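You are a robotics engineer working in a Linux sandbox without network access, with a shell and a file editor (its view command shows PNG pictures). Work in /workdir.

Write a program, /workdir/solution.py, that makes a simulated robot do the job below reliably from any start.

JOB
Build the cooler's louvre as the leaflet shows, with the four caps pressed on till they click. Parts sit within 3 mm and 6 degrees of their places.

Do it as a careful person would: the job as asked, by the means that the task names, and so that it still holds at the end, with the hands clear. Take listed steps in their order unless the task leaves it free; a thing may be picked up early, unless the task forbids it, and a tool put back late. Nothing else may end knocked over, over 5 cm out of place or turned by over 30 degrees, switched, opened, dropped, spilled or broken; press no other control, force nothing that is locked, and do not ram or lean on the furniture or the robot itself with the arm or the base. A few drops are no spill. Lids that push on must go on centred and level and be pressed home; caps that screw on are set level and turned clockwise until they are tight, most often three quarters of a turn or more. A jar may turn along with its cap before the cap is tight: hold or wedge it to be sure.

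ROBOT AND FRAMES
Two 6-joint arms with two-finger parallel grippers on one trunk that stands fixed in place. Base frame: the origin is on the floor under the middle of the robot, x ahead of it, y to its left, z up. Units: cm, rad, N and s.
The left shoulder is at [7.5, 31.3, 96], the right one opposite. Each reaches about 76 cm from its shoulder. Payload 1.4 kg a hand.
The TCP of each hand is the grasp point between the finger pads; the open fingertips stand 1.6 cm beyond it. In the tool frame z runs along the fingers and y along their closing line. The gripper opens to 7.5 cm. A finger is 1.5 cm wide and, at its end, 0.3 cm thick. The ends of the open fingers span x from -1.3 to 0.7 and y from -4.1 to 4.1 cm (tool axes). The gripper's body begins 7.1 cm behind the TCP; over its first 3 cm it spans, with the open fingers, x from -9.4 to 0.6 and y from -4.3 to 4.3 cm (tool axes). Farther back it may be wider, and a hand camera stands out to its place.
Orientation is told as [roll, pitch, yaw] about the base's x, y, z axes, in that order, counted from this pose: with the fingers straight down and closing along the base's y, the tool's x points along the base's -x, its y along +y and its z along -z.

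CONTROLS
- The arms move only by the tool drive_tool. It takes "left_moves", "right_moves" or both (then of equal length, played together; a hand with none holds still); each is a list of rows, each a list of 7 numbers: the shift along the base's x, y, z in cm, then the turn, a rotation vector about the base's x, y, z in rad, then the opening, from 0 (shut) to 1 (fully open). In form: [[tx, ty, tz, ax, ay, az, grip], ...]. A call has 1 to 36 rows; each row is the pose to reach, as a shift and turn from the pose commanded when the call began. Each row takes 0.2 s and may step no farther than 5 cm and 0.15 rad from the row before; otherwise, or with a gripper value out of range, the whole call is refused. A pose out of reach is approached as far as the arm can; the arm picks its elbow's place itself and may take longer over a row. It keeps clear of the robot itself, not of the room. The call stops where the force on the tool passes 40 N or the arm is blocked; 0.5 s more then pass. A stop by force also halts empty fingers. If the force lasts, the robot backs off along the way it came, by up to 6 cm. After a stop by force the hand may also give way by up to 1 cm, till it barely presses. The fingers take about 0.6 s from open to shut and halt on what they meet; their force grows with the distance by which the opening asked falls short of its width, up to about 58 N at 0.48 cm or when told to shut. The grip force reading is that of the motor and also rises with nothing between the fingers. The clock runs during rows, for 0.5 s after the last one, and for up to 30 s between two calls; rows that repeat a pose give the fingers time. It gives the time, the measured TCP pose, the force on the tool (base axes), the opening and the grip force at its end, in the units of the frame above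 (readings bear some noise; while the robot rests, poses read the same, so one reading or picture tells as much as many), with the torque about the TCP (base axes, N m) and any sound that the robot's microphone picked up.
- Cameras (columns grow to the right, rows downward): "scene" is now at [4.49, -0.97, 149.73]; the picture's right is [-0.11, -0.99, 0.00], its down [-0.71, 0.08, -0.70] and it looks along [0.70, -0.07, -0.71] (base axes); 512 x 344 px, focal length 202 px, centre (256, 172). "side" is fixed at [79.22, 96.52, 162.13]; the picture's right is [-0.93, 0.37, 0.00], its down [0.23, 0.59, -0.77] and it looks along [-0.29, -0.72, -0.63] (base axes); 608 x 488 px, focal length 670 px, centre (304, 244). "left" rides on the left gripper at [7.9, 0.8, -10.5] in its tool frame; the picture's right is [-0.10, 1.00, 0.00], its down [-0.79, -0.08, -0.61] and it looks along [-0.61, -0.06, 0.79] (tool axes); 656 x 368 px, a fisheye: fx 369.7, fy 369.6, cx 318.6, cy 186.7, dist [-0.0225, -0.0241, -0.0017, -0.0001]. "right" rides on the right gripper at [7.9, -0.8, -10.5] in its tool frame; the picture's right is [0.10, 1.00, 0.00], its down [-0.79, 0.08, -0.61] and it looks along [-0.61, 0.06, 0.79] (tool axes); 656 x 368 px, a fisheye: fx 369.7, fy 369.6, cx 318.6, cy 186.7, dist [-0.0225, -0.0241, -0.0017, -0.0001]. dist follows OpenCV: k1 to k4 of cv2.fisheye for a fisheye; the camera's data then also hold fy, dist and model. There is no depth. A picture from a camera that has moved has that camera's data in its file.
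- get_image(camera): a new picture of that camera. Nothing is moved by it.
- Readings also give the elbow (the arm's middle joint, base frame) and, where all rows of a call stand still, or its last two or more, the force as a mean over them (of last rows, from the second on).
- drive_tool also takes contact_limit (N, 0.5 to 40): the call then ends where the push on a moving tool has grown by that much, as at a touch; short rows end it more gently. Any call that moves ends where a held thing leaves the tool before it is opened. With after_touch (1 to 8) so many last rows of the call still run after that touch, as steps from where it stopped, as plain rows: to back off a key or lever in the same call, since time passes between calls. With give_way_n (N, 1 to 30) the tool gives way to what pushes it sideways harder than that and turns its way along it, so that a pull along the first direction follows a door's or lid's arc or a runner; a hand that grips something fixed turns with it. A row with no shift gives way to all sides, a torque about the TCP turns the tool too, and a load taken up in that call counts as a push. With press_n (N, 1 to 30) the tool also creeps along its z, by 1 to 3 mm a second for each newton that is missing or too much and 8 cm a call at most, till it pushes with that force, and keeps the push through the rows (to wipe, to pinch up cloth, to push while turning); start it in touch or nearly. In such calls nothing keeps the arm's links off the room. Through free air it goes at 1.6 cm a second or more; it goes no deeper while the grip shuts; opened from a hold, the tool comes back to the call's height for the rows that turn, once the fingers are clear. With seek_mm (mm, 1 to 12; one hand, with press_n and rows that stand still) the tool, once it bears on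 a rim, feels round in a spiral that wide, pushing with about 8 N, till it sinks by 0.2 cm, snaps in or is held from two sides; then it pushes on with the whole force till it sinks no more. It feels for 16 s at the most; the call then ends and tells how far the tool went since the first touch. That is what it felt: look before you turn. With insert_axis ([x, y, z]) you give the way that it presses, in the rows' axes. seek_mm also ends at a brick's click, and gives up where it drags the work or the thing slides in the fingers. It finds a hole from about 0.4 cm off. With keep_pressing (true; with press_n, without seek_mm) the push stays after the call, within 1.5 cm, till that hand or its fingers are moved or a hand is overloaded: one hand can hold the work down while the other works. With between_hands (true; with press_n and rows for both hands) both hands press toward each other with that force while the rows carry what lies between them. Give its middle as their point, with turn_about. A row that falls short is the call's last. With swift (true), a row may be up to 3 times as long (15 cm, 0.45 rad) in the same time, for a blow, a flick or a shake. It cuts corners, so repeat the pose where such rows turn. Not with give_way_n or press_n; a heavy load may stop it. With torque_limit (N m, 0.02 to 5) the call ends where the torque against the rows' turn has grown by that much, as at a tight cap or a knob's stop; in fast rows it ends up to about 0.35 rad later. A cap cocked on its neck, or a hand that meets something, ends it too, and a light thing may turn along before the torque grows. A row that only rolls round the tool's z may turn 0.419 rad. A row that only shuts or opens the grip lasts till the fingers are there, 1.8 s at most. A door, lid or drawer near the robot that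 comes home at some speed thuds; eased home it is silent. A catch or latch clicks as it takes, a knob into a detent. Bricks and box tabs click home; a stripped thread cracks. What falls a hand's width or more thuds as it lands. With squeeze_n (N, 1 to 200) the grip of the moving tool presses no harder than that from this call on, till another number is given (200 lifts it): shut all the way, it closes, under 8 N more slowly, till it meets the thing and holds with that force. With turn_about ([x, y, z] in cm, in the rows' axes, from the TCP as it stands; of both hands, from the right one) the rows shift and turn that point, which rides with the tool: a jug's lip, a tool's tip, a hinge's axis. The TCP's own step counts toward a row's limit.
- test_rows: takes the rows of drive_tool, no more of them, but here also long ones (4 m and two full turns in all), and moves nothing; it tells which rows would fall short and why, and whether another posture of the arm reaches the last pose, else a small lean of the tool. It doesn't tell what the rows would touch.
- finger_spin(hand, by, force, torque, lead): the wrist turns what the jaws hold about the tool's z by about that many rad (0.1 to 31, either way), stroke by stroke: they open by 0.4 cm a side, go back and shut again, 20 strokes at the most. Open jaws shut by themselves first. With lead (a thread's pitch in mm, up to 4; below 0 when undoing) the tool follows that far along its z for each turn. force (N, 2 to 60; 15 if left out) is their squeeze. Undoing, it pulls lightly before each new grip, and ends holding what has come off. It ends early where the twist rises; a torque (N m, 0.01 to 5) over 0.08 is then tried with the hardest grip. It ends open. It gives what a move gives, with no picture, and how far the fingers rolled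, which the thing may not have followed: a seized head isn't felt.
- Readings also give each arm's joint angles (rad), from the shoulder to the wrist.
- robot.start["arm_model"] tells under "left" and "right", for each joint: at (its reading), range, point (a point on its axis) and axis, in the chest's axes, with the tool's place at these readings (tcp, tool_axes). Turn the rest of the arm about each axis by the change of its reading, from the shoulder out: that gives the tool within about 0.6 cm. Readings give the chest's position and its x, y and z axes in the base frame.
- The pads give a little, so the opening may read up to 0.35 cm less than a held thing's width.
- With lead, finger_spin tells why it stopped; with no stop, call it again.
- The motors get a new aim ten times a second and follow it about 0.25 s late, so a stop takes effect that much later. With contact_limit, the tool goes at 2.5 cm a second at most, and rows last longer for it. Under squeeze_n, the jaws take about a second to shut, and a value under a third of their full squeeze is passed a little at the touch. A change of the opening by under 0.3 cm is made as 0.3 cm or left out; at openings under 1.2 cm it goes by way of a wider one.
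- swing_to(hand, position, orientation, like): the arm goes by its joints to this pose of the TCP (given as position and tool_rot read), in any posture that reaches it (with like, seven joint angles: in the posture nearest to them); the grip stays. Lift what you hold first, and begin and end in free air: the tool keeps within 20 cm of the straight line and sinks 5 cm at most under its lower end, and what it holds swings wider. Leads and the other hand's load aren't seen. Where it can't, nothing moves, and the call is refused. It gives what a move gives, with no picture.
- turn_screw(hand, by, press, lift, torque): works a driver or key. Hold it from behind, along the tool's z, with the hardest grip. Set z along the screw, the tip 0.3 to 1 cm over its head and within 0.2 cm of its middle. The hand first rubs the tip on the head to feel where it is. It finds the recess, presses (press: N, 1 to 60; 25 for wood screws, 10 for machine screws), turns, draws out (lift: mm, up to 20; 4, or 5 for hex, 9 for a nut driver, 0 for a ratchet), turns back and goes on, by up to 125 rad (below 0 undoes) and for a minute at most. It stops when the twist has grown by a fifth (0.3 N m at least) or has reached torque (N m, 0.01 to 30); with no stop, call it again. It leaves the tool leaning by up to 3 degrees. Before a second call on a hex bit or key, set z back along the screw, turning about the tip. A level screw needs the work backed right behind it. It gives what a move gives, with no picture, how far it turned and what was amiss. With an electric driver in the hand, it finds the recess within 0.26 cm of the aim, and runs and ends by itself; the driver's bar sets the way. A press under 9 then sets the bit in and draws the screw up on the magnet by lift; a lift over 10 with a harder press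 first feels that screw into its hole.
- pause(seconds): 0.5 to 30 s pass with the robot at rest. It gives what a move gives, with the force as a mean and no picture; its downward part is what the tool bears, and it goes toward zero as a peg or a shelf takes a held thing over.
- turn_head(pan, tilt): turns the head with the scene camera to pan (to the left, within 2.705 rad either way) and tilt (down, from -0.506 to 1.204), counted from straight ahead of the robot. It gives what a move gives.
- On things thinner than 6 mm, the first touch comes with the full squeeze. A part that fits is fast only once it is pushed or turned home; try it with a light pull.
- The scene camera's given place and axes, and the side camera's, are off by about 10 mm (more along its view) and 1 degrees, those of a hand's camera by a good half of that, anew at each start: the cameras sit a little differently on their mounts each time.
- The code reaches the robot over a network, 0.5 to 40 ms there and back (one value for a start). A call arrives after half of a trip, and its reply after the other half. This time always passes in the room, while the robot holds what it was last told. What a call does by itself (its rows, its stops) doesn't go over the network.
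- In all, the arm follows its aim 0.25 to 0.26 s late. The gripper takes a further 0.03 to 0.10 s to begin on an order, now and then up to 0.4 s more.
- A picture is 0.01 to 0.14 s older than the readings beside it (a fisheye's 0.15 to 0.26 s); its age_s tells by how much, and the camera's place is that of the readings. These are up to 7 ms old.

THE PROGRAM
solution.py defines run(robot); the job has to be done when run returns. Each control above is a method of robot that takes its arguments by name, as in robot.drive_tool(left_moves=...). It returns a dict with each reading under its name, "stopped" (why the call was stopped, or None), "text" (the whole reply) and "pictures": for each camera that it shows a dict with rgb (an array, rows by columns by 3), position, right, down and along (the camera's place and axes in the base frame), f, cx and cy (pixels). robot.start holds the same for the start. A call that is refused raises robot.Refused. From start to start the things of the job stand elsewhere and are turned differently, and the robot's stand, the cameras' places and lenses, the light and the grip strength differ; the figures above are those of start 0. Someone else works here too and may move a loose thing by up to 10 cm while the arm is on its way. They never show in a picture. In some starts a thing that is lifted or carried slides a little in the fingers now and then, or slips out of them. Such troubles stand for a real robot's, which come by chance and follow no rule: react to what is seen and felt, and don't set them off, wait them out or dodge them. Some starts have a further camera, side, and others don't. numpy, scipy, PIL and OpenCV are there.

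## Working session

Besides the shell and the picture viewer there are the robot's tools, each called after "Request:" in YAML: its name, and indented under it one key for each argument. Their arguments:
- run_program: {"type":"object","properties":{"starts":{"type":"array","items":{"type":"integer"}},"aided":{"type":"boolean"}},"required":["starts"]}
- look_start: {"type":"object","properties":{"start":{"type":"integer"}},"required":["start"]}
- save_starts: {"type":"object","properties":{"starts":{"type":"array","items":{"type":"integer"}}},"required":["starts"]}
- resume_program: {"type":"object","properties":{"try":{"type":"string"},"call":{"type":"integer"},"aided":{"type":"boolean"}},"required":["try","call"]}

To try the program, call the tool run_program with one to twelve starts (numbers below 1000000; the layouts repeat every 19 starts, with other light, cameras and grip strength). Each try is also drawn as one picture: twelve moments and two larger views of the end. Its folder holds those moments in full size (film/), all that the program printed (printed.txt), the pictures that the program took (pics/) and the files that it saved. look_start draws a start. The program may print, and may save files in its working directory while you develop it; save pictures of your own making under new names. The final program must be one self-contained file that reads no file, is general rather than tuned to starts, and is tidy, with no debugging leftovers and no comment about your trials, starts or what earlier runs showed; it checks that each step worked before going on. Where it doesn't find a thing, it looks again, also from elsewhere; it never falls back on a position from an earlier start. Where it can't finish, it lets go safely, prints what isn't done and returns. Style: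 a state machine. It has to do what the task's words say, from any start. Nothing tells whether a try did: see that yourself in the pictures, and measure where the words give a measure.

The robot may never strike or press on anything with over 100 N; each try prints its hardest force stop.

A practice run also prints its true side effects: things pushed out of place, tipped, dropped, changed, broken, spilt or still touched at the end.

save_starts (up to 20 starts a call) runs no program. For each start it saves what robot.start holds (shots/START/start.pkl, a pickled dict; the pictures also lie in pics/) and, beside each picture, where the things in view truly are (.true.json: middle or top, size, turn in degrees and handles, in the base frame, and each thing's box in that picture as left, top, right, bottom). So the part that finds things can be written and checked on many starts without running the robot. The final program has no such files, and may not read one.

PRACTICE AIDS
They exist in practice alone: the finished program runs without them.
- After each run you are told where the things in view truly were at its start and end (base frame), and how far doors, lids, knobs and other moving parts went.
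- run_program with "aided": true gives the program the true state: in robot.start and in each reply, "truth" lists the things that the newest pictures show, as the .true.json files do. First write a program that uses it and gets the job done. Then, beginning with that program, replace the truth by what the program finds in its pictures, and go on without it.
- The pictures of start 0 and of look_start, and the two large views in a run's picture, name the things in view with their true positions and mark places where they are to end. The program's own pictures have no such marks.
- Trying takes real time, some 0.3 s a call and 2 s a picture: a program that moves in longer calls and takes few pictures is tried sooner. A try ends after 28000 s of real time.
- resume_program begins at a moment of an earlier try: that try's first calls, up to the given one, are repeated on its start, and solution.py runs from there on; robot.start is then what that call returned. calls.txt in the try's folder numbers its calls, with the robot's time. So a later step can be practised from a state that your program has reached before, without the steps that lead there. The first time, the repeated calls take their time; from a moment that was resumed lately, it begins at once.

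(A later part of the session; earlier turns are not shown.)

View /tmp/m_side.png

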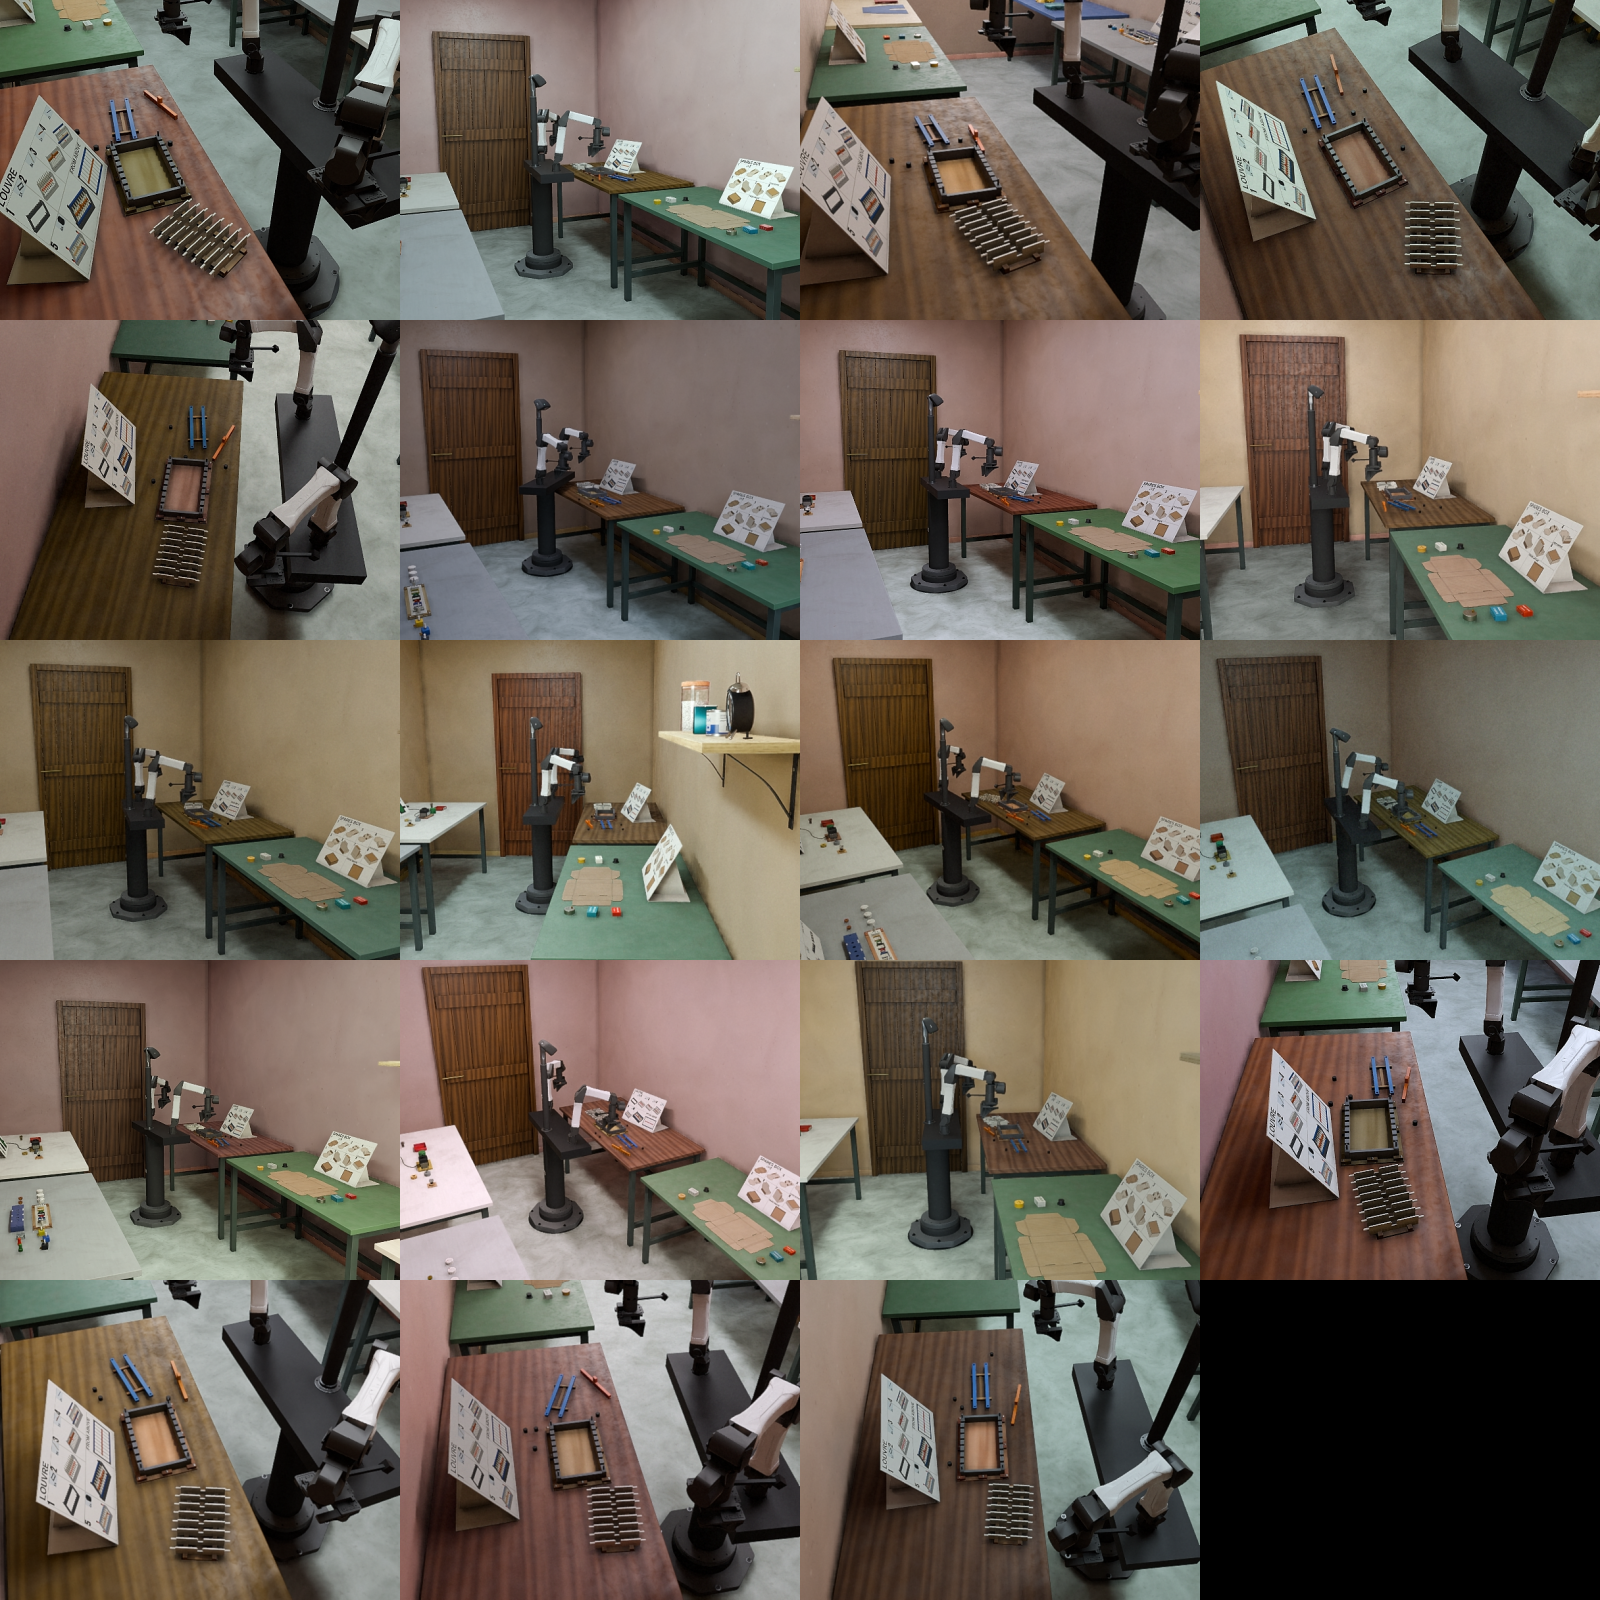

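View /tmp/m_right.png

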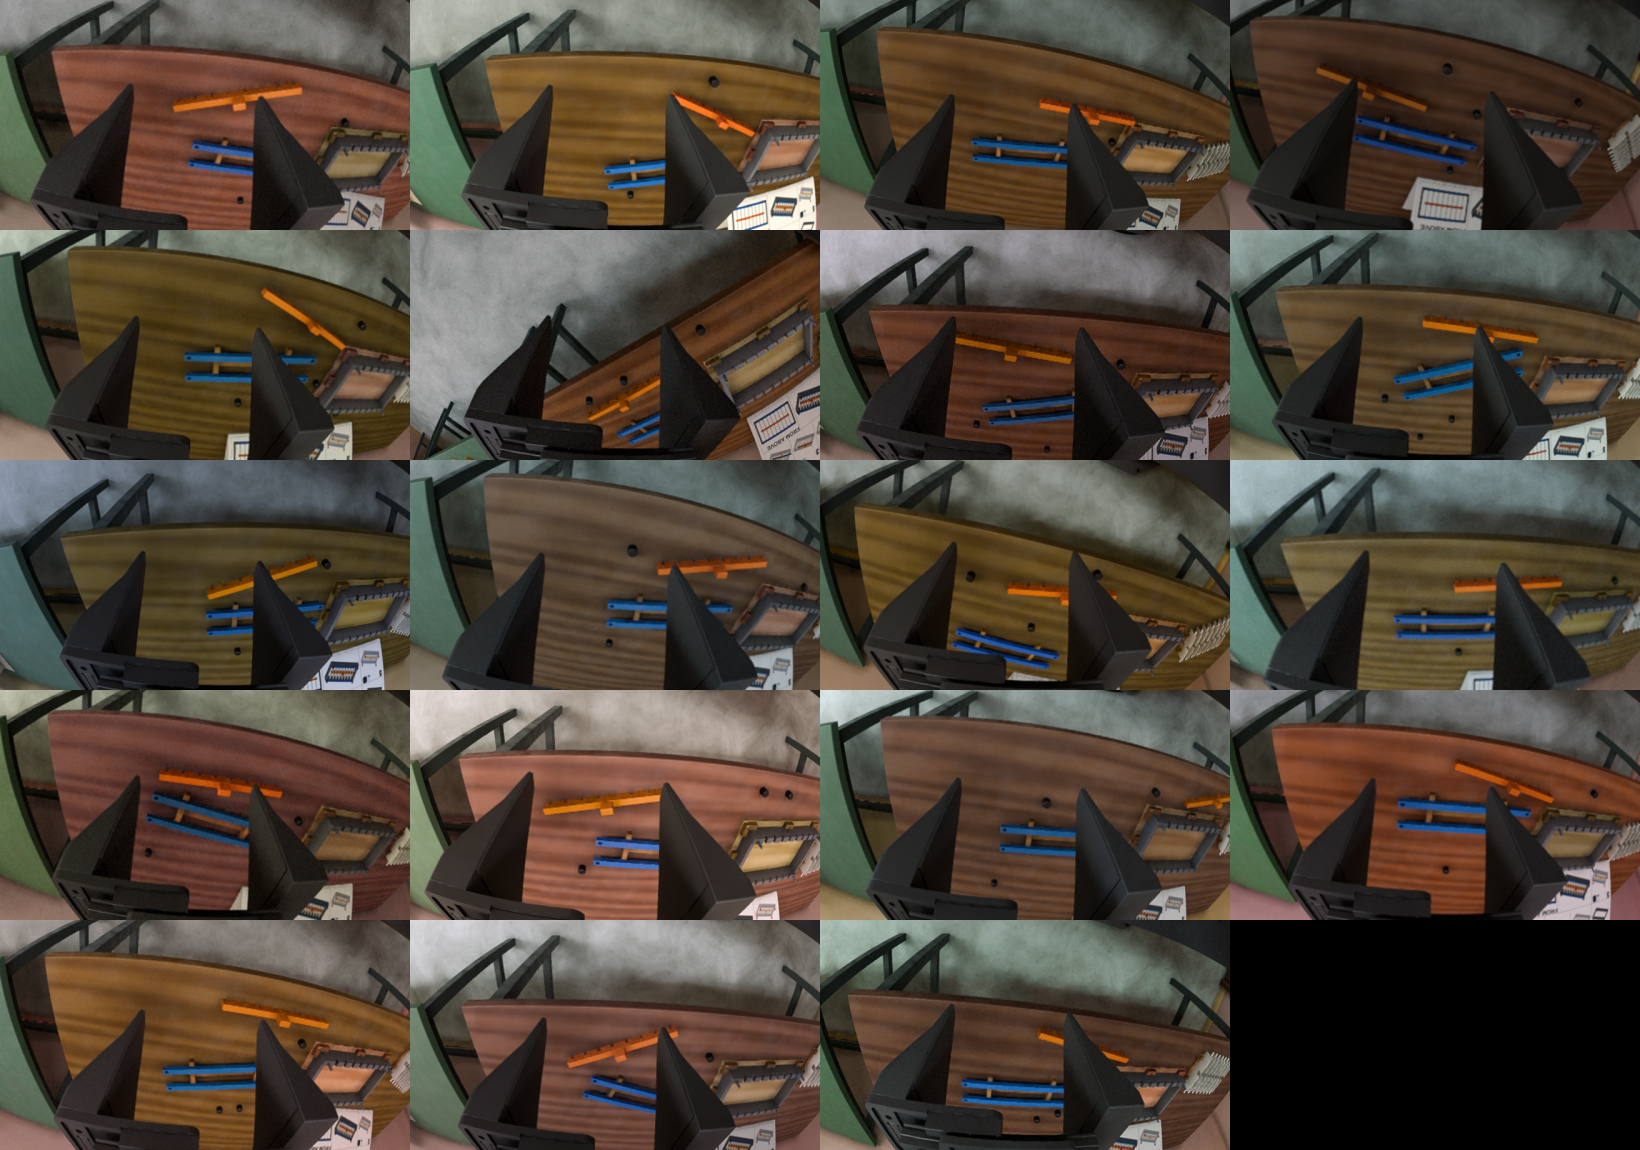

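View /tmp/leaf.png

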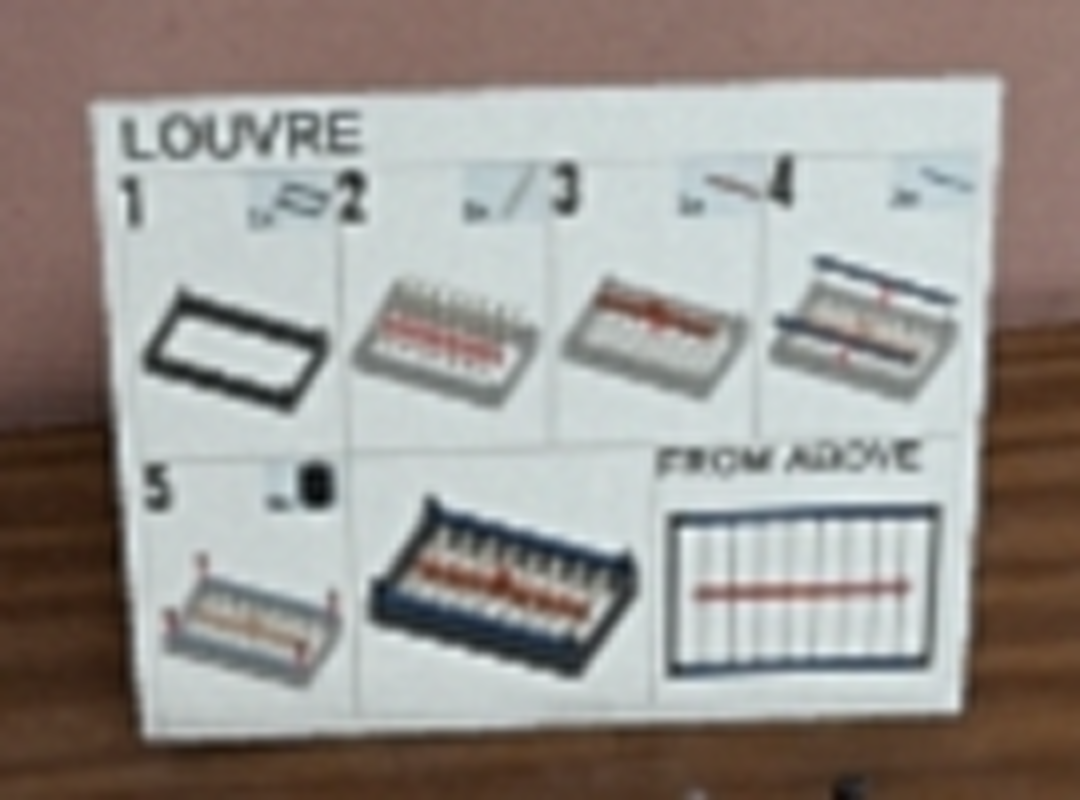

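Request:
look_start:
  start: 3

```text
time_s: 0.0
left_position: [27.17, 45.18, 102.21]
left_tool_rot: [0.019, -0.007, 0.004]
left_wrist_force: [0.4, 0.3, 0.7]
left_torque: [-0.01, 0.03, -0.06]
left_width: 7.49
left_grip_force: 0.0
left_joint angles: [-0.529, 0.094, 0.0, 1.559, 1.473, 1.585, -0.525]
left_elbow: [9.9, 32.3, 122.3]
right_position: [25.35, -47.67, 100.89]
right_tool_rot: [-0.021, -0.002, -0.003]
right_wrist_force: [0.2, -0.6, 0.7]
right_torque: [-0.05, -0.02, -0.03]
right_width: 7.49
right_grip_force: 0.0
right_joint angles: [-0.63, 0.084, 0.0, 1.625, 1.421, 1.587, -0.628]
right_elbow: [9.4, -32.51, 122.31]
chest position: [-0.02, -0.01, 96.01]
chest axes: [[1.0, 0.0, 0.0], [0.0, 1.0, 0.0], [0.0, 0.0, 1.0]]
head pan, tilt: [-0.267, 0.906]
pictures: runs/002_start3/pics/000_scene.png, runs/002_start3/pics/000_right.png, runs/002_start3/pics/000_left.png, runs/002_start3/pics/000_side.png
```

View /workdir/runs/002_start3/pics/000_side.png

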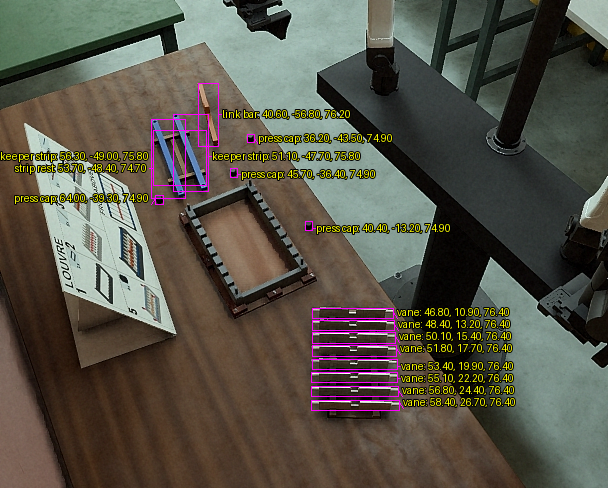

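```bash
cd /workdir; ls -R runs; python3 -c "
import cv2
im=cv2.imread('shots/3/pics/000_side.png')[90:430,130:460]
cv2.imwrite('/tmp/a.png',cv2.resize(im,None,fx=4,fy=4,interpolation=cv2.INTER_CUBIC))
"
```

```text
runs:
002_start3

runs/002_start3:
pics

runs/002_start3/pics:
000_left.json
000_left.png
000_right.json
000_right.png
000_scene.json
000_scene.png
000_side.json
000_side.png
```

View /tmp/a.png

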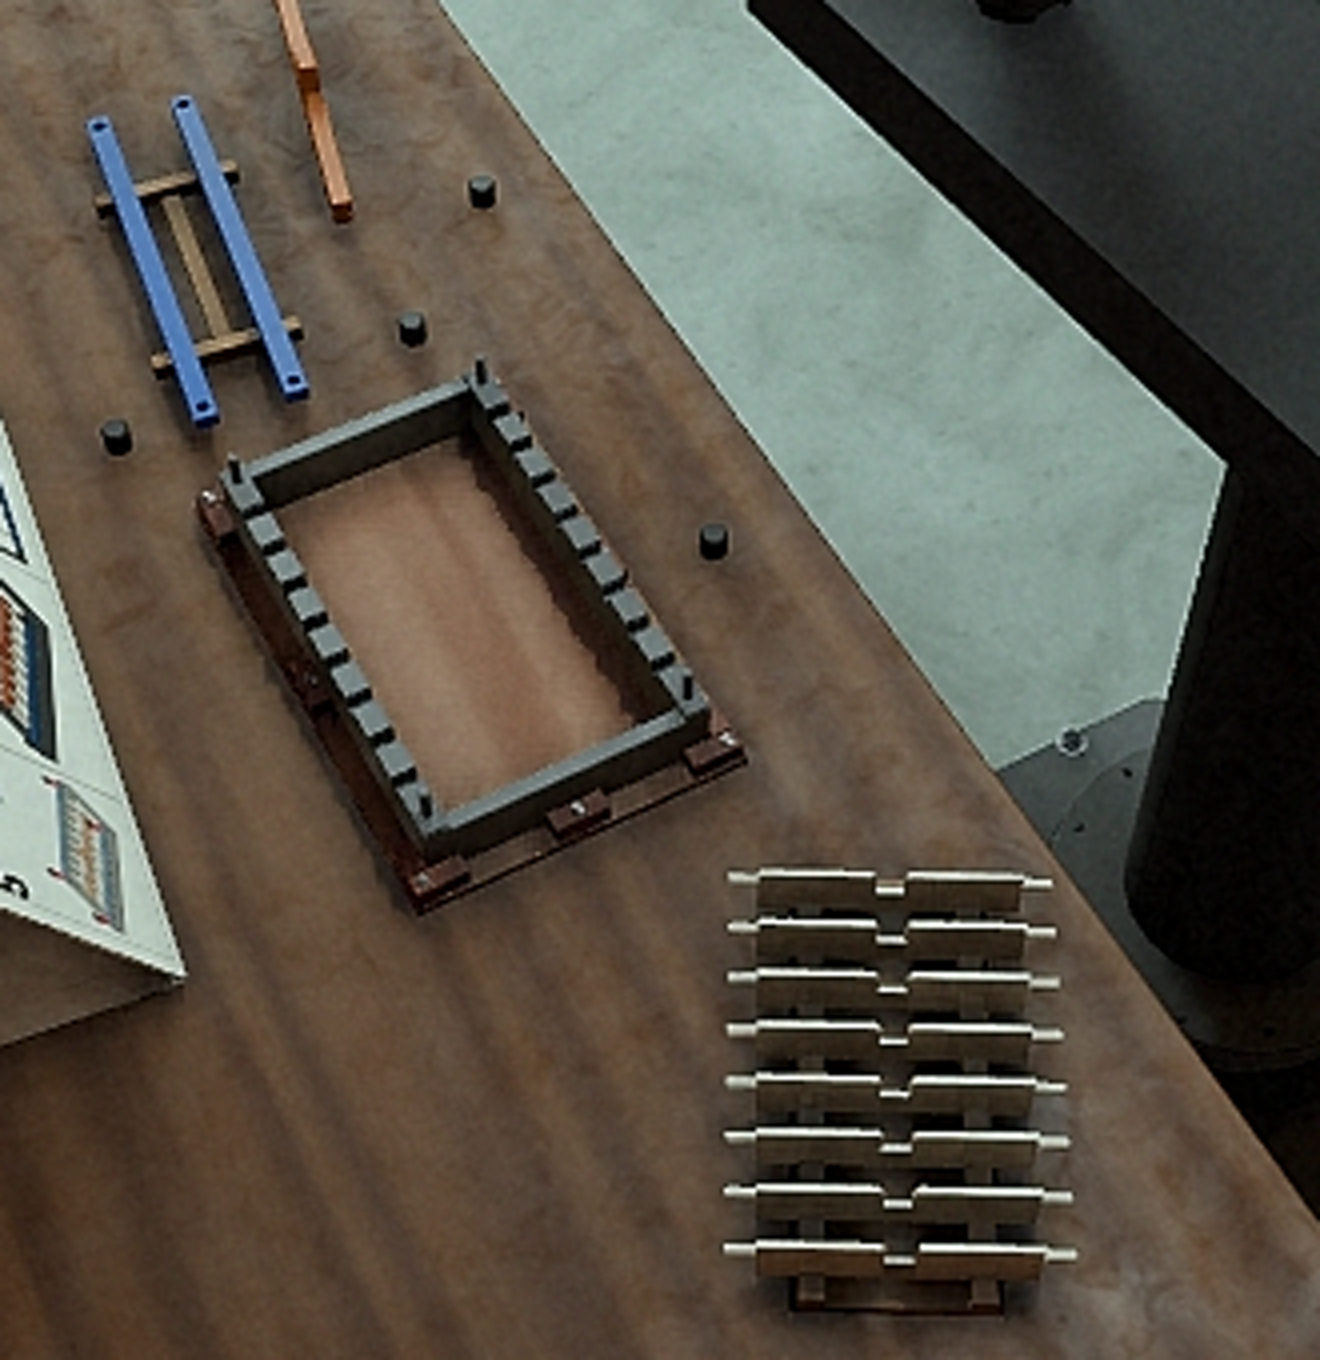

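```bash
cd /workdir; mkdir -p dev; cat > dev/explib.py <<'E'
import numpy as np, pickle, time
from scipy.spatial.transform import Rotation as Rot
R0=np.diag([-1.,1.,-1.])
def rpy(r,p,y): return Rot.from_euler('xyz',[r,p,y]).as_matrix()@R0
LOG=[]
class Arm:
    def __init__(s,robot,side):
        s.robot,s.side=robot,side
        s.last=robot.start
        s.p=np.array(robot.start[side+'_position'],float); s.R=rpy(*robot.start[side+'_tool_rot']); s.g=1.0
    def pos(s): return np.array(s.last[s.side+'_position'])
    def rot(s): return rpy(*s.last[s.side+'_tool_rot'])
    def go(s,p=None,R=None,g=None,step=3.0,hold=0,verbose=False,**kw):
        p=s.p if p is None else np.array(p,float); R=s.R if R is None else R; g=s.g if g is None else g
        d=p-s.p; rv=Rot.from_matrix(R@s.R.T).as_rotvec()
        n=int(max(1,np.ceil(np.linalg.norm(d)/step),np.ceil(np.linalg.norm(rv)/0.12)))
        if n+hold>36:
            s.go(s.p+d/2,Rot.from_rotvec(rv/2).as_matrix()@s.R,g,step,**kw); return s.go(p,R,g,step,hold,verbose,**kw)
        rows=[[*(d*k/n),*(rv*k/n),g] for k in range(1,n+1)]; rows+= [rows[-1]]*hold
        rows=[[float(v) for v in r] for r in rows]
        t=time.time()
        r=s.robot.drive_tool(**{s.side+'_moves':rows},**kw)
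        s.p,s.R,s.g,s.last=p,R,g,r
        LOG.append(('go',s.side,p,R,g,r))
        e=Rot.from_matrix(s.rot()@R.T).as_rotvec()
        print(s.side,'cmd',p.round(2),'err',(s.pos()-p).round(2),'rerr',np.degrees(e).round(1),'F',r[s.side+'_wrist_force'],'w',r[s.side+'_width'],'stop',r['stopped'],'pics',list(r.get('pictures',{})),'dt %.1f'%(time.time()-t))
        if verbose: print(r['text'])
        return r
    def pic(s,cam=None):
        r=s.robot.get_image(camera=cam or s.side)
        LOG.append(('pic',s.side,s.p,s.R,s.g,r,s.last))
        return r
def dump():
    pickle.dump(LOG,open('log.pkl','wb'))
E
cat dev/explib.py > solution.py; cat >> solution.py <<'E'
def run(robot):
    print([m for m in dir(robot) if not m.startswith('_')])
    print(robot.start['truth'])
    L=Arm(robot,'left'); Rr=Arm(robot,'right')
    r=L.go([38,20,100],rpy(0,0,0),verbose=True)
    r=L.pic(); print(r.keys(), r['text'], r.get('truth'))
    L.go([45,0,100],rpy(0,0,0)); L.pic()
    L.go([48,-10,97],rpy(0,0,0)); L.pic()
    L.go([48,-10,97],rpy(0,-0.6,0)); L.pic()
    L.go([50,-20,97],rpy(0,-0.6,0)); L.pic()
    L.go([52,-15,88],rpy(0,0,0)); L.pic()
    L.go([52,-5,85],rpy(0,0,0)); L.pic()
    L.go([52,18,85],rpy(0,0,-0.64)); L.pic()
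    L.go([52,18,85],rpy(0,0,0.9)); L.pic()
    L.go([35,40,97],rpy(0,0,0)); L.pic()
    Rr.go([40,-40,100],rpy(0,0,0)); Rr.pic()
    Rr.go([53,-48,85],rpy(0,0,0)); Rr.pic()
    Rr.go([40,-56,85],rpy(0,0,0)); Rr.pic()
    Rr.go([44,-56,85],rpy(0,-0.4,0)); Rr.pic()
    Rr.go([50,-20,90],rpy(0,0,0)); Rr.pic()
    Rr.go([50,-20,85],rpy(0,0,1.3)); Rr.pic()
    dump()
E
```

```text
(no output)
```

Request:
run_program:
  starts: [3]
  aided: true

```text
start 3: the program ran to its end; ended at 31 s after 32 calls; force stops 0; side effects: none; picture: runs/003_start3/film.png
truly, at the start (base frame, cm): vane middle [58.4, 26.7, 76.4], turned -127.0 degrees; vane middle [56.8, 24.4, 76.4], turned -127.0 degrees; vane middle [55.1, 22.2, 76.4], turned -127.0 degrees; vane middle [53.4, 19.9, 76.4], turned -127.0 degrees; vane middle [51.8, 17.7, 76.4], turned -127.0 degrees; vane middle [50.1, 15.4, 76.4], turned -127.0 degrees; vane middle [48.4, 13.2, 76.4], turned -127.0 degrees; vane middle [46.8, 10.9, 76.4], turned -127.0 degrees; link bar middle [40.6, -56.8, 76.2], turned 70.0 degrees; keeper strip middle [51.1, -47.7, 75.8], turned -104.0 degrees; keeper strip middle [56.3, -49.0, 75.8], turned -104.0 degrees; press cap middle [45.7, -36.4, 74.9], turned -20.0 degrees; press cap middle [40.4, -13.2, 74.9], turned 58.0 degrees; press cap middle [36.2, -43.5, 74.9], turned -163.0 degrees; press cap middle [64.0, -39.3, 74.9], turned 88.0 degrees; strip rest middle [53.7, -48.4, 74.7], turned -104.0 degrees
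truly, at the end (base frame, cm): vane middle [58.4, 26.7, 76.4], turned -127.0 degrees; vane middle [56.8, 24.4, 76.4], turned -127.0 degrees; vane middle [55.1, 22.2, 76.4], turned -127.0 degrees; vane middle [53.4, 19.9, 76.4], turned -127.0 degrees; vane middle [51.8, 17.7, 76.4], turned -127.0 degrees; vane middle [50.1, 15.4, 76.4], turned -127.0 degrees; vane middle [48.4, 13.2, 76.4], turned -127.0 degrees; vane middle [46.8, 10.9, 76.4], turned -127.0 degrees; link bar middle [40.6, -56.8, 76.2], turned 70.0 degrees; keeper strip middle [51.1, -47.7, 75.8], turned -104.0 degrees; keeper strip middle [56.3, -49.0, 75.8], turned -104.0 degrees; press cap middle [45.7, -36.4, 74.9], turned -20.0 degrees; press cap middle [40.4, -13.2, 74.9], turned 58.0 degrees; press cap middle [36.2, -43.5, 74.9], turned -163.0 degrees; press cap middle [64.0, -39.3, 74.9], turned 88.0 degrees; louvre frame middle [55.1, -16.4, 77.7], turned -97.0 degrees
e': 'press cap', 'centre': [45.7, -36.4, 74.9], 'size': [1.6, 1.6, 1.6], 'yaw': -20.0, 'tilt': 0, 'foot_top_z': [74.1, 75.7]}, {'name': 'press cap', 'centre': [40.4, -13.2, 74.9], 'size': [1.6, 1.6, 1.6], 'yaw': 58.0, 'tilt': 0, 'foot_top_z': [74.1, 75.7]}, {'name': 'press cap', 'centre': [36.2, -43.5, 74.9], 'size': [1.6, 1.6, 1.6], 'yaw': -163.0, 'tilt': 0, 'foot_top_z': [74.1, 75.7]}, {'name': 'press cap', 'centre': [64.0, -39.3, 74.9], 'size': [1.6, 1.6, 1.6], 'yaw': 88.0, 'tilt': 0, 'foot_top_z': [74.1, 75.7]}, {'name': 'vane stand', 'centre': [52.6, 18.8, 74.8], 'size': [23.0, 10.0, 1.5], 'yaw': -127.0, 'tilt': 0, 'foot_top_z': [74.1, 75.6]}]
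left cmd [ 45.   0. 100.] err [-5.59 15.95 -0.09] rerr [-0.4 -0.3 -0.3] F [-2.1, 1.0, 0.3] w 7.49 stop None pics [] dt 0.4
left cmd [ 48. -10.  97.] err [-7.57 21.82  1.44] rerr [-0.7 -0.7 -0.2] F [2.0, -1.0, 1.2] w 7.49 stop None pics [] dt 0.5
left cmd [ 48. -10.  97.] err [-7.5  21.76  1.29] rerr [-0.3 -0.3 -0.1] F [1.9, -1.0, 1.6] w 7.49 stop None pics [] dt 0.9
left cmd [ 50. -20.  97.] err [-7.63 21.85  1.33] rerr [-0.6 -0.7 -0.2] F [-1.5, 1.7, -1.1] w 7.49 stop None pics [] dt 0.7
left cmd [ 52. -15.  88.] err [-7.64 21.79  1.44] rerr [ 0.  -1.   0.3] F [-2.7, 1.2, -1.1] w 7.49 stop None pics [] dt 0.8
left cmd [52. -5. 85.] err [-7.59 21.84  1.2 ] rerr [ 0.1 -0.4  0. ] F [2.4, -1.4, 0.2] w 7.49 stop None pics [] dt 0.7
left cmd [52. 18. 85.] err [-7.47 21.88  1.42] rerr [-0.6 -0.7  0.3] F [2.4, 0.9, 0.6] w 7.49 stop None pics [] dt 1.1
left cmd [52. 18. 85.] err [-7.52 21.69  1.07] rerr [ 0.2 -0.3 -0.5] F [2.7, 0.6, 0.3] w 7.49 stop None pics [] dt 1.8
left cmd [35. 40. 97.] err [-7.56 21.76  1.34] rerr [-0.3 -0.7  0.4] F [1.3, 0.8, 0.5] w 7.49 stop None pics [] dt 1.4
right cmd [ 40. -40. 100.] err [-0.1  -0.16  0.02] rerr [-0.2 -0.4  0.2] F [-3.1, -0.1, -1.4] w 7.49 stop None pics [] dt 0.9
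right cmd [ 53. -48.  85.] err [-3.39  2.1   3.96] rerr [-0.3 -0.6 -0.1] F [1.4, 0.0, -0.5] w 7.49 stop None pics [] dt 1.0
right cmd [ 40. -56.  85.] err [-3.45  1.97  3.49] rerr [-0.4  0.2 -0.1] F [3.0, -1.7, -0.2] w 7.49 stop None pics [] dt 0.9
right cmd [ 44. -56.  85.] err [-3.42  2.07  3.39] rerr [ 0.  -0.   0.3] F [1.5, -1.5, -0.6] w 7.49 stop None pics [] dt 0.7
right cmd [ 50. -20.  90.] err [-3.54  2.01  3.69] rerr [ 0.1 -0.6  0.3] F [-3.2, 0.0, -0.9] w 7.49 stop None pics [] dt 1.5
right cmd [ 50. -20.  85.] err [-3.51  1.85  3.44] rerr [ 0.1  0.4 -0.2] F [1.6, 1.1, -0.2] w 7.49 stop None pics [] dt 1.4
```

```bash
cd /workdir; ls runs/003_start3 runs/003_start3/pics; cat runs/003_start3/calls.txt | cut -c1-250; cut -c1-400 runs/003_start3/printed.txt | head -50; python3 -c "
import pickle
L=pickle.load(open('runs/003_start3/log.pkl','rb'))
for e in L:
    if e[0]=='go': print(e[5]['text'][:330].replace('\n',' | '),'...',e[5]['text'][-200:].replace('\n',' | ')); print()
"
```

```text
runs/003_start3:
calls.txt
film
film.png
log.pkl
pics
printed.txt
solution.py

runs/003_start3/pics:
000_left.json
000_left.png
000_right.json
000_right.png
000_scene.json
000_scene.png
000_side.json
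000_side.png
002_left.json
002_left.png
004_left.json
004_left.png
006_left.json
006_left.png
009_left.json
009_left.png
011_left.json
011_left.png
013_left.json
013_left.png
015_left.json
015_left.png
018_left.json
018_left.png
020_left.json
020_left.png
023_left.json
023_left.png
025_right.json
025_right.png
027_right.json
027_right.png
030_right.json
030_right.png
032_right.json
032_right.png
034_right.json
034_right.png
037_right.json
037_right.png
1 2.5 s drive_tool
2 2.6 s get_image
3 3.5 s drive_tool
4 3.5 s get_image
5 4.5 s drive_tool
6 4.5 s get_image
7 6.1 s drive_tool
8 6.1 s get_image
9 7.4 s drive_tool
10 7.5 s get_image
11 9.0 s drive_tool
12 9.0 s get_image
13 10.3 s drive_tool
14 10.3 s get_image
15 12.5 s drive_tool
16 12.5 s get_image
17 15.7 s drive_tool
18 15.7 s get_image
19 18.5 s drive_tool
20 18.5 s get_image
21 20.2 s drive_tool
22 20.2 s get_image
23 22.3 s drive_tool
24 22.3 s get_image
25 24.0 s drive_tool
26 24.0 s get_image
27 25.4 s drive_tool
28 25.4 s get_image
29 28.5 s drive_tool
30 28.5 s get_image
31 31.2 s drive_tool
32 31.3 s get_image
['Refused', 'start']
[{'name': 'vane', 'centre': [58.4, 26.7, 76.4], 'size': [0.5, 16.2, 3.4], 'yaw': -127.0, 'tilt': 0, 'foot_top_z': [74.7, 78.1]}, {'name': 'vane', 'centre': [56.8, 24.4, 76.4], 'size': [0.5, 16.2, 3.4], 'yaw': -127.0, 'tilt': 0, 'foot_top_z': [74.7, 78.1]}, {'name': 'vane', 'centre': [55.1, 22.2, 76.4], 'size': [0.5, 16.2, 3.4], 'yaw': -127.0, 'tilt': 0, 'foot_top_z': [74.7, 78.1]}, {'name': 'vane'
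left cmd [ 38.  20. 100.] err [-0.02  0.09  0.02] rerr [-0.1 -0.2 -0.2] F [-1.5, 1.5, -1.3] w 7.49 stop None pics [] dt 1.3
time_s: 2.5
left_position: [37.98, 20.09, 100.02]
left_tool_rot: [-0.002, -0.003, -0.003]
left_wrist_force: [-1.5, 1.5, -1.3]
left_torque: [0.0, 0.0, -0.01]
left_width: 7.49
left_grip_force: 0.1
left_joint angles: [0.265, 0.417, 0.0, 1.237, 1.484, 1.569, 0.262]
left_elbow: [18.31, 26.73, 120.1]
right_position: [25.34, -47.68, 100.89]
right_tool_rot: [-0.021, -0.002, -0.003]
right_wrist_force: [-0.4, -0.1, 0.2]
right_torque: [-0.03, 0.01, -0.01]
right_width: 7.49
right_grip_force: 0.0
right_joint angles: [-0.63, 0.084, 0.0, 1.625, 1.421, 1.587, -0.628]
right_elbow: [9.4, -32.51, 122.31]
left joints allow a turn about the tool's z of: [2.443, -1.745]
chest position: [-0.02, -0.01, 96.01]
chest axes: [[1.0, 0.0, 0.0], [0.0, 1.0, 0.0], [0.0, 0.0, 1.0]]
head pan, tilt: [-0.267, 0.906]
dict_keys(['stopped', 'text', 'taken', 'truth', 'pictures']) taken [{'name': 'vane', 'centre': [58.4, 26.7, 76.4], 'size': [0.5, 16.2, 3.4], 'yaw': -127.0, 'tilt': 0, 'foot_top_z': [74.7, 78.1]}, {'name': 'vane', 'centre': [56.8, 24.4, 76.4], 'size': [0.5, 16.2, 3.4], 'yaw': -127.0, 'tilt': 0, 'foot_top_z': [74.7, 78.1]}, {'name': 'vane', 'centre': [55.1, 22.2, 76.4], 'size': [0.5, 16.2, 3.4], 'ya
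left cmd [ 45.   0. 100.] err [-5.59 15.95 -0.09] rerr [-0.4 -0.3 -0.3] F [-2.1, 1.0, 0.3] w 7.49 stop None pics [] dt 0.4
left cmd [ 48. -10.  97.] err [-7.57 21.82  1.44] rerr [-0.7 -0.7 -0.2] F [2.0, -1.0, 1.2] w 7.49 stop None pics [] dt 0.5
left cmd [ 48. -10.  97.] err [-7.5  21.76  1.29] rerr [-0.3 -0.3 -0.1] F [1.9, -1.0, 1.6] w 7.49 stop None pics [] dt 0.9
left cmd [ 50. -20.  97.] err [-7.63 21.85  1.33] rerr [-0.6 -0.7 -0.2] F [-1.5, 1.7, -1.1] w 7.49 stop None pics [] dt 0.7
left cmd [ 52. -15.  88.] err [-7.64 21.79  1.44] rerr [ 0.  -1.   0.3] F [-2.7, 1.2, -1.1] w 7.49 stop None pics [] dt 0.8
left cmd [52. -5. 85.] err [-7.59 21.84  1.2 ] rerr [ 0.1 -0.4  0. ] F [2.4, -1.4, 0.2] w 7.49 stop None pics [] dt 0.7
left cmd [52. 18. 85.] err [-7.47 21.88  1.42] rerr [-0.6 -0.7  0.3] F [2.4, 0.9, 0.6] w 7.49 stop None pics [] dt 1.1
left cmd [52. 18. 85.] err [-7.52 21.69  1.07] rerr [ 0.2 -0.3 -0.5] F [2.7, 0.6, 0.3] w 7.49 stop None pics [] dt 1.8
left cmd [35. 40. 97.] err [-7.56 21.76  1.34] rerr [-0.3 -0.7  0.4] F [1.3, 0.8, 0.5] w 7.49 stop None pics [] dt 1.4
right cmd [ 40. -40. 100.] err [-0.1  -0.16  0.02] rerr [-0.2 -0.4  0.2] F [-3.1, -0.1, -1.4] w 7.49 stop None pics [] dt 0.9
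right cmd [ 53. -48.  85.] err [-3.39  2.1   3.96] rerr [-0.3 -0.6 -0.1] F [1.4, 0.0, -0.5] w 7.49 stop None pics [] dt 1.0
right cmd [ 40. -56.  85.] err [-3.45  1.97  3.49] rerr [-0.4  0.2 -0.1] F [3.0, -1.7, -0.2] w 7.49 stop None pics [] dt 0.9
right cmd [ 44. -56.  85.] err [-3.42  2.07  3.39] rerr [ 0.  -0.   0.3] F [1.5, -1.5, -0.6] w 7.49 stop None pics [] dt 0.7
right cmd [ 50. -20.  90.] err [-3.54  2.01  3.69] rerr [ 0.1 -0.6  0.3] F [-3.2, 0.0, -0.9] w 7.49 stop None pics [] dt 1.5
right cmd [ 50. -20.  85.] err [-3.51  1.85  3.44] rerr [ 0.1  0.4 -0.2] F [1.6, 1.1, -0.2] w 7.49 stop None pics [] dt 1.4
time_s: 2.5 | left_position: [37.98, 20.09, 100.02] | left_tool_rot: [-0.002, -0.003, -0.003] | left_wrist_force: [-1.5, 1.5, -1.3] | left_torque: [0.0, 0.0, -0.01] | left_width: 7.49 | left_grip_force: 0.1 | left_joint angles: [0.265, 0.417, 0.0, 1.237, 1.484, 1.569, 0.262] | left_elbow: [18.31, 26.73, 120.1] | right_position: [25.34, -47.68, 10 ... 1] | left joints allow a turn about the tool's z of: [2.443, -1.745] | chest position: [-0.02, -0.01, 96.01] | chest axes: [[1.0, 0.0, 0.0], [0.0, 1.0, 0.0], [0.0, 0.0, 1.0]] | head pan, tilt: [-0.267, 0.906]

time_s: 3.5 | left_position: [39.41, 15.95, 99.91] | left_tool_rot: [-0.007, -0.005, -0.005] | left_wrist_force: [-2.1, 1.0, 0.3] | left_torque: [-0.02, 0.02, 0.01] | left_width: 7.49 | left_grip_force: 0.1 | left_joint angles: [0.354, 0.536, 0.0, 1.065, 1.534, 1.567, 0.349] | left_elbow: [20.49, 24.59, 118.7] | left hand out of reach, approached ... 1] | left joints allow a turn about the tool's z of: [2.443, -1.745] | chest position: [-0.02, -0.01, 96.01] | chest axes: [[1.0, 0.0, 0.0], [0.0, 1.0, 0.0], [0.0, 0.0, 1.0]] | head pan, tilt: [-0.267, 0.906]

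time_s: 4.5 | left_position: [40.43, 11.82, 98.44] | left_tool_rot: [-0.012, -0.012, -0.004] | left_wrist_force: [2.0, -1.0, 1.2] | left_torque: [0.04, 0.03, 0.02] | left_width: 7.49 | left_grip_force: 0.0 | left_joint angles: [0.435, 0.644, 0.0, 0.949, 1.531, 1.564, 0.433] | left_elbow: [22.2, 22.5, 117.11] | left hand out of reach, approached a ... 1] | left joints allow a turn about the tool's z of: [0.349, -1.571] | chest position: [-0.02, -0.01, 96.01] | chest axes: [[1.0, 0.0, 0.0], [0.0, 1.0, 0.0], [0.0, 0.0, 1.0]] | head pan, tilt: [-0.267, 0.906]

time_s: 6.1 | left_position: [40.5, 11.76, 98.29] | left_tool_rot: [-0.007, -0.606, 0.003] | left_wrist_force: [1.9, -1.0, 1.6] | left_torque: [0.02, 0.04, -0.01] | left_width: 7.49 | left_grip_force: 0.1 | left_joint angles: [0.565, 0.113, 0.0, 1.754, 0.744, 1.876, 0.482] | left_elbow: [10.2, 27.3, 122.21] | right_position: [25.34, -47.68, 100.8 ... 1] | left joints allow a turn about the tool's z of: [2.618, -1.571] | chest position: [-0.02, -0.01, 96.01] | chest axes: [[1.0, 0.0, 0.0], [0.0, 1.0, 0.0], [0.0, 0.0, 1.0]] | head pan, tilt: [-0.267, 0.906]

time_s: 7.4 | left_position: [42.37, 1.85, 98.33] | left_tool_rot: [-0.012, -0.613, 0.003] | left_wrist_force: [-1.5, 1.7, -1.1] | left_torque: [-0.03, 0.01, -0.03] | left_width: 7.49 | left_grip_force: 0.1 | left_joint angles: [0.744, 0.415, 0.0, 1.36, 0.883, 1.963, 0.646] | left_elbow: [15.3, 21.41, 120.18] | right_position: [25.35, -47.68, 100 ... 1] | left joints allow a turn about the tool's z of: [2.793, -1.396] | chest position: [-0.02, -0.01, 96.01] | chest axes: [[1.0, 0.0, 0.0], [0.0, 1.0, 0.0], [0.0, 0.0, 1.0]] | head pan, tilt: [-0.267, 0.906]

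time_s: 9.0 | left_position: [44.36, 6.79, 89.44] | left_tool_rot: [0.0, -0.018, 0.005] | left_wrist_force: [-2.7, 1.2, -1.1] | left_torque: [-0.02, -0.09, -0.03] | left_width: 7.49 | left_grip_force: 0.0 | left_joint angles: [0.499, 0.927, 0.0, 0.819, 1.382, 1.578, 0.506] | left_elbow: [26.29, 18.91, 111.92] | right_position: [25.35, -47.68, 100 ... 1] | left joints allow a turn about the tool's z of: [2.618, -1.571] | chest position: [-0.02, -0.01, 96.01] | chest axes: [[1.0, 0.0, 0.0], [0.0, 1.0, 0.0], [0.0, 0.0, 1.0]] | head pan, tilt: [-0.267, 0.906]

time_s: 10.3 | left_position: [44.41, 16.84, 86.2] | left_tool_rot: [0.002, -0.007, 0.0] | left_wrist_force: [2.4, -1.4, 0.2] | left_torque: [0.0, 0.02, 0.02] | left_width: 7.49 | left_grip_force: 0.1 | left_joint angles: [0.3, 0.749, 0.0, 1.265, 1.122, 1.574, 0.3] | left_elbow: [25.09, 24.1, 115.31] | right_position: [25.35, -47.68, 100.89] | righ ... 1] | left joints allow a turn about the tool's z of: [2.443, -1.745] | chest position: [-0.02, -0.01, 96.01] | chest axes: [[1.0, 0.0, 0.0], [0.0, 1.0, 0.0], [0.0, 0.0, 1.0]] | head pan, tilt: [-0.267, 0.906]

time_s: 12.5 | left_position: [44.53, 39.88, 86.42] | left_tool_rot: [-0.002, -0.016, -0.635] | left_wrist_force: [2.4, 0.9, 0.6] | left_torque: [0.05, 0.06, 0.04] | left_width: 7.49 | left_grip_force: 0.2 | left_joint angles: [-0.176, 0.654, 0.0, 1.414, 1.065, 1.559, -0.812] | left_elbow: [23.8, 33.2, 116.89] | right_position: [25.34, -47.68, 10 ... 1] | left joints allow a turn about the tool's z of: [1.222, -2.967] | chest position: [-0.02, -0.01, 96.01] | chest axes: [[1.0, 0.0, 0.0], [0.0, 1.0, 0.0], [0.0, 0.0, 1.0]] | head pan, tilt: [-0.267, 0.906]

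time_s: 15.7 | left_position: [44.48, 39.69, 86.07] | left_tool_rot: [-0.003, -0.006, 0.892] | left_wrist_force: [2.7, 0.6, 0.3] | left_torque: [0.01, 0.02, -0.01] | left_width: 7.49 | left_grip_force: 0.1 | left_joint angles: [-0.309, 0.686, 0.0, 1.379, 1.072, 1.571, 0.583] | left_elbow: [23.79, 35.69, 116.41] | right_position: [25.35, -47.68, 1 ... 1] | left joints allow a turn about the tool's z of: [2.793, -1.396] | chest position: [-0.02, -0.01, 96.01] | chest axes: [[1.0, 0.0, 0.0], [0.0, 1.0, 0.0], [0.0, 0.0, 1.0]] | head pan, tilt: [-0.267, 0.906]

time_s: 18.5 | left_position: [27.44, 61.76, 98.34] | left_tool_rot: [-0.005, -0.012, 0.007] | left_wrist_force: [1.3, 0.8, 0.5] | left_torque: [0.0, -0.03, 0.04] | left_width: 7.49 | left_grip_force: 0.0 | left_joint angles: [-0.894, 0.557, 0.0, 1.093, 1.487, 1.559, -0.887] | left_elbow: [16.0, 42.4, 118.41] | right_position: [25.35, -47.68, 100 ... 1] | left joints allow a turn about the tool's z of: [1.047, -3.142] | chest position: [-0.02, -0.01, 96.01] | chest axes: [[1.0, 0.0, 0.0], [0.0, 1.0, 0.0], [0.0, 0.0, 1.0]] | head pan, tilt: [-0.267, 0.906]

time_s: 20.2 | left_position: [27.48, 61.77, 98.33] | left_tool_rot: [-0.003, -0.012, 0.007] | left_wrist_force: [-1.1, -0.7, -0.4] | left_torque: [0.05, -0.01, 0.02] | left_width: 7.49 | left_grip_force: 0.1 | left_joint angles: [-0.892, 0.559, 0.0, 1.093, 1.485, 1.559, -0.885] | left_elbow: [16.0, 42.4, 118.41] | right_position: [39.9, -40.16,  ... ] | right joints allow a turn about the tool's z of: [2.443, -1.745] | chest position: [-0.02, -0.01, 96.01] | chest axes: [[1.0, 0.0, 0.0], [0.0, 1.0, 0.0], [0.0, 0.0, 1.0]] | head pan, tilt: [-0.267, 0.906]

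time_s: 22.3 | left_position: [27.48, 61.77, 98.33] | left_tool_rot: [-0.003, -0.012, 0.007] | left_wrist_force: [-0.4, -0.6, -0.7] | left_torque: [-0.01, 0.0, 0.05] | left_width: 7.49 | left_grip_force: 0.0 | left_joint angles: [-0.892, 0.559, 0.0, 1.093, 1.485, 1.559, -0.885] | left_elbow: [16.0, 42.4, 118.41] | right_position: [49.61, -45.9, 8 ... ) | right joints allow a turn about the tool's z of: [2.443, -1.745] | chest position: [-0.02, -0.01, 96.01] | chest axes: [[1.0, 0.0, 0.0], [0.0, 1.0, 0.0], [0.0, 0.0, 1.0]] | head pan, tilt: [-0.267, 0.906]

time_s: 24.0 | left_position: [27.52, 61.81, 98.27] | left_tool_rot: [-0.002, -0.012, 0.004] | left_wrist_force: [0.3, 0.6, 0.7] | left_torque: [0.0, 0.01, -0.02] | left_width: 7.49 | left_grip_force: 0.1 | left_joint angles: [-0.892, 0.557, 0.0, 1.098, 1.482, 1.56, -0.888] | left_elbow: [16.0, 42.4, 118.41] | right_position: [36.55, -54.03, 88.4 ... ] | right joints allow a turn about the tool's z of: [2.793, -1.396] | chest position: [-0.02, -0.01, 96.01] | chest axes: [[1.0, 0.0, 0.0], [0.0, 1.0, 0.0], [0.0, 0.0, 1.0]] | head pan, tilt: [-0.267, 0.906]

time_s: 25.4 | left_position: [27.52, 61.81, 98.27] | left_tool_rot: [-0.002, -0.012, 0.004] | left_wrist_force: [0.8, 0.3, -0.4] | left_torque: [0.01, 0.0, 0.02] | left_width: 7.49 | left_grip_force: 0.0 | left_joint angles: [-0.892, 0.557, 0.0, 1.098, 1.482, 1.56, -0.888] | left_elbow: [16.0, 42.4, 118.41] | right_position: [40.58, -53.93, 88.3 ... ] | right joints allow a turn about the tool's z of: [2.793, -1.396] | chest position: [-0.02, -0.01, 96.01] | chest axes: [[1.0, 0.0, 0.0], [0.0, 1.0, 0.0], [0.0, 0.0, 1.0]] | head pan, tilt: [-0.267, 0.906]

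time_s: 28.5 | left_position: [27.51, 61.81, 98.27] | left_tool_rot: [-0.002, -0.012, 0.004] | left_wrist_force: [0.6, -0.2, 0.8] | left_torque: [-0.01, 0.0, 0.01] | left_width: 7.49 | left_grip_force: 0.0 | left_joint angles: [-0.892, 0.557, 0.0, 1.098, 1.482, 1.56, -0.888] | left_elbow: [16.0, 42.4, 118.41] | right_position: [46.46, -17.99, 93. ... ] | right joints allow a turn about the tool's z of: [1.745, -2.443] | chest position: [-0.02, -0.01, 96.01] | chest axes: [[1.0, 0.0, 0.0], [0.0, 1.0, 0.0], [0.0, 0.0, 1.0]] | head pan, tilt: [-0.267, 0.906]

time_s: 31.2 | left_position: [27.52, 61.81, 98.27] | left_tool_rot: [-0.002, -0.012, 0.004] | left_wrist_force: [-0.3, -0.4, 0.0] | left_torque: [0.0, 0.01, 0.02] | left_width: 7.49 | left_grip_force: 0.0 | left_joint angles: [-0.892, 0.557, 0.0, 1.098, 1.482, 1.56, -0.888] | left_elbow: [16.0, 42.4, 118.41] | right_position: [46.49, -18.15, 88. ... ] | right joints allow a turn about the tool's z of: [3.142, -1.047] | chest position: [-0.02, -0.01, 96.01] | chest axes: [[1.0, 0.0, 0.0], [0.0, 1.0, 0.0], [0.0, 0.0, 1.0]] | head pan, tilt: [-0.267, 0.906]
```

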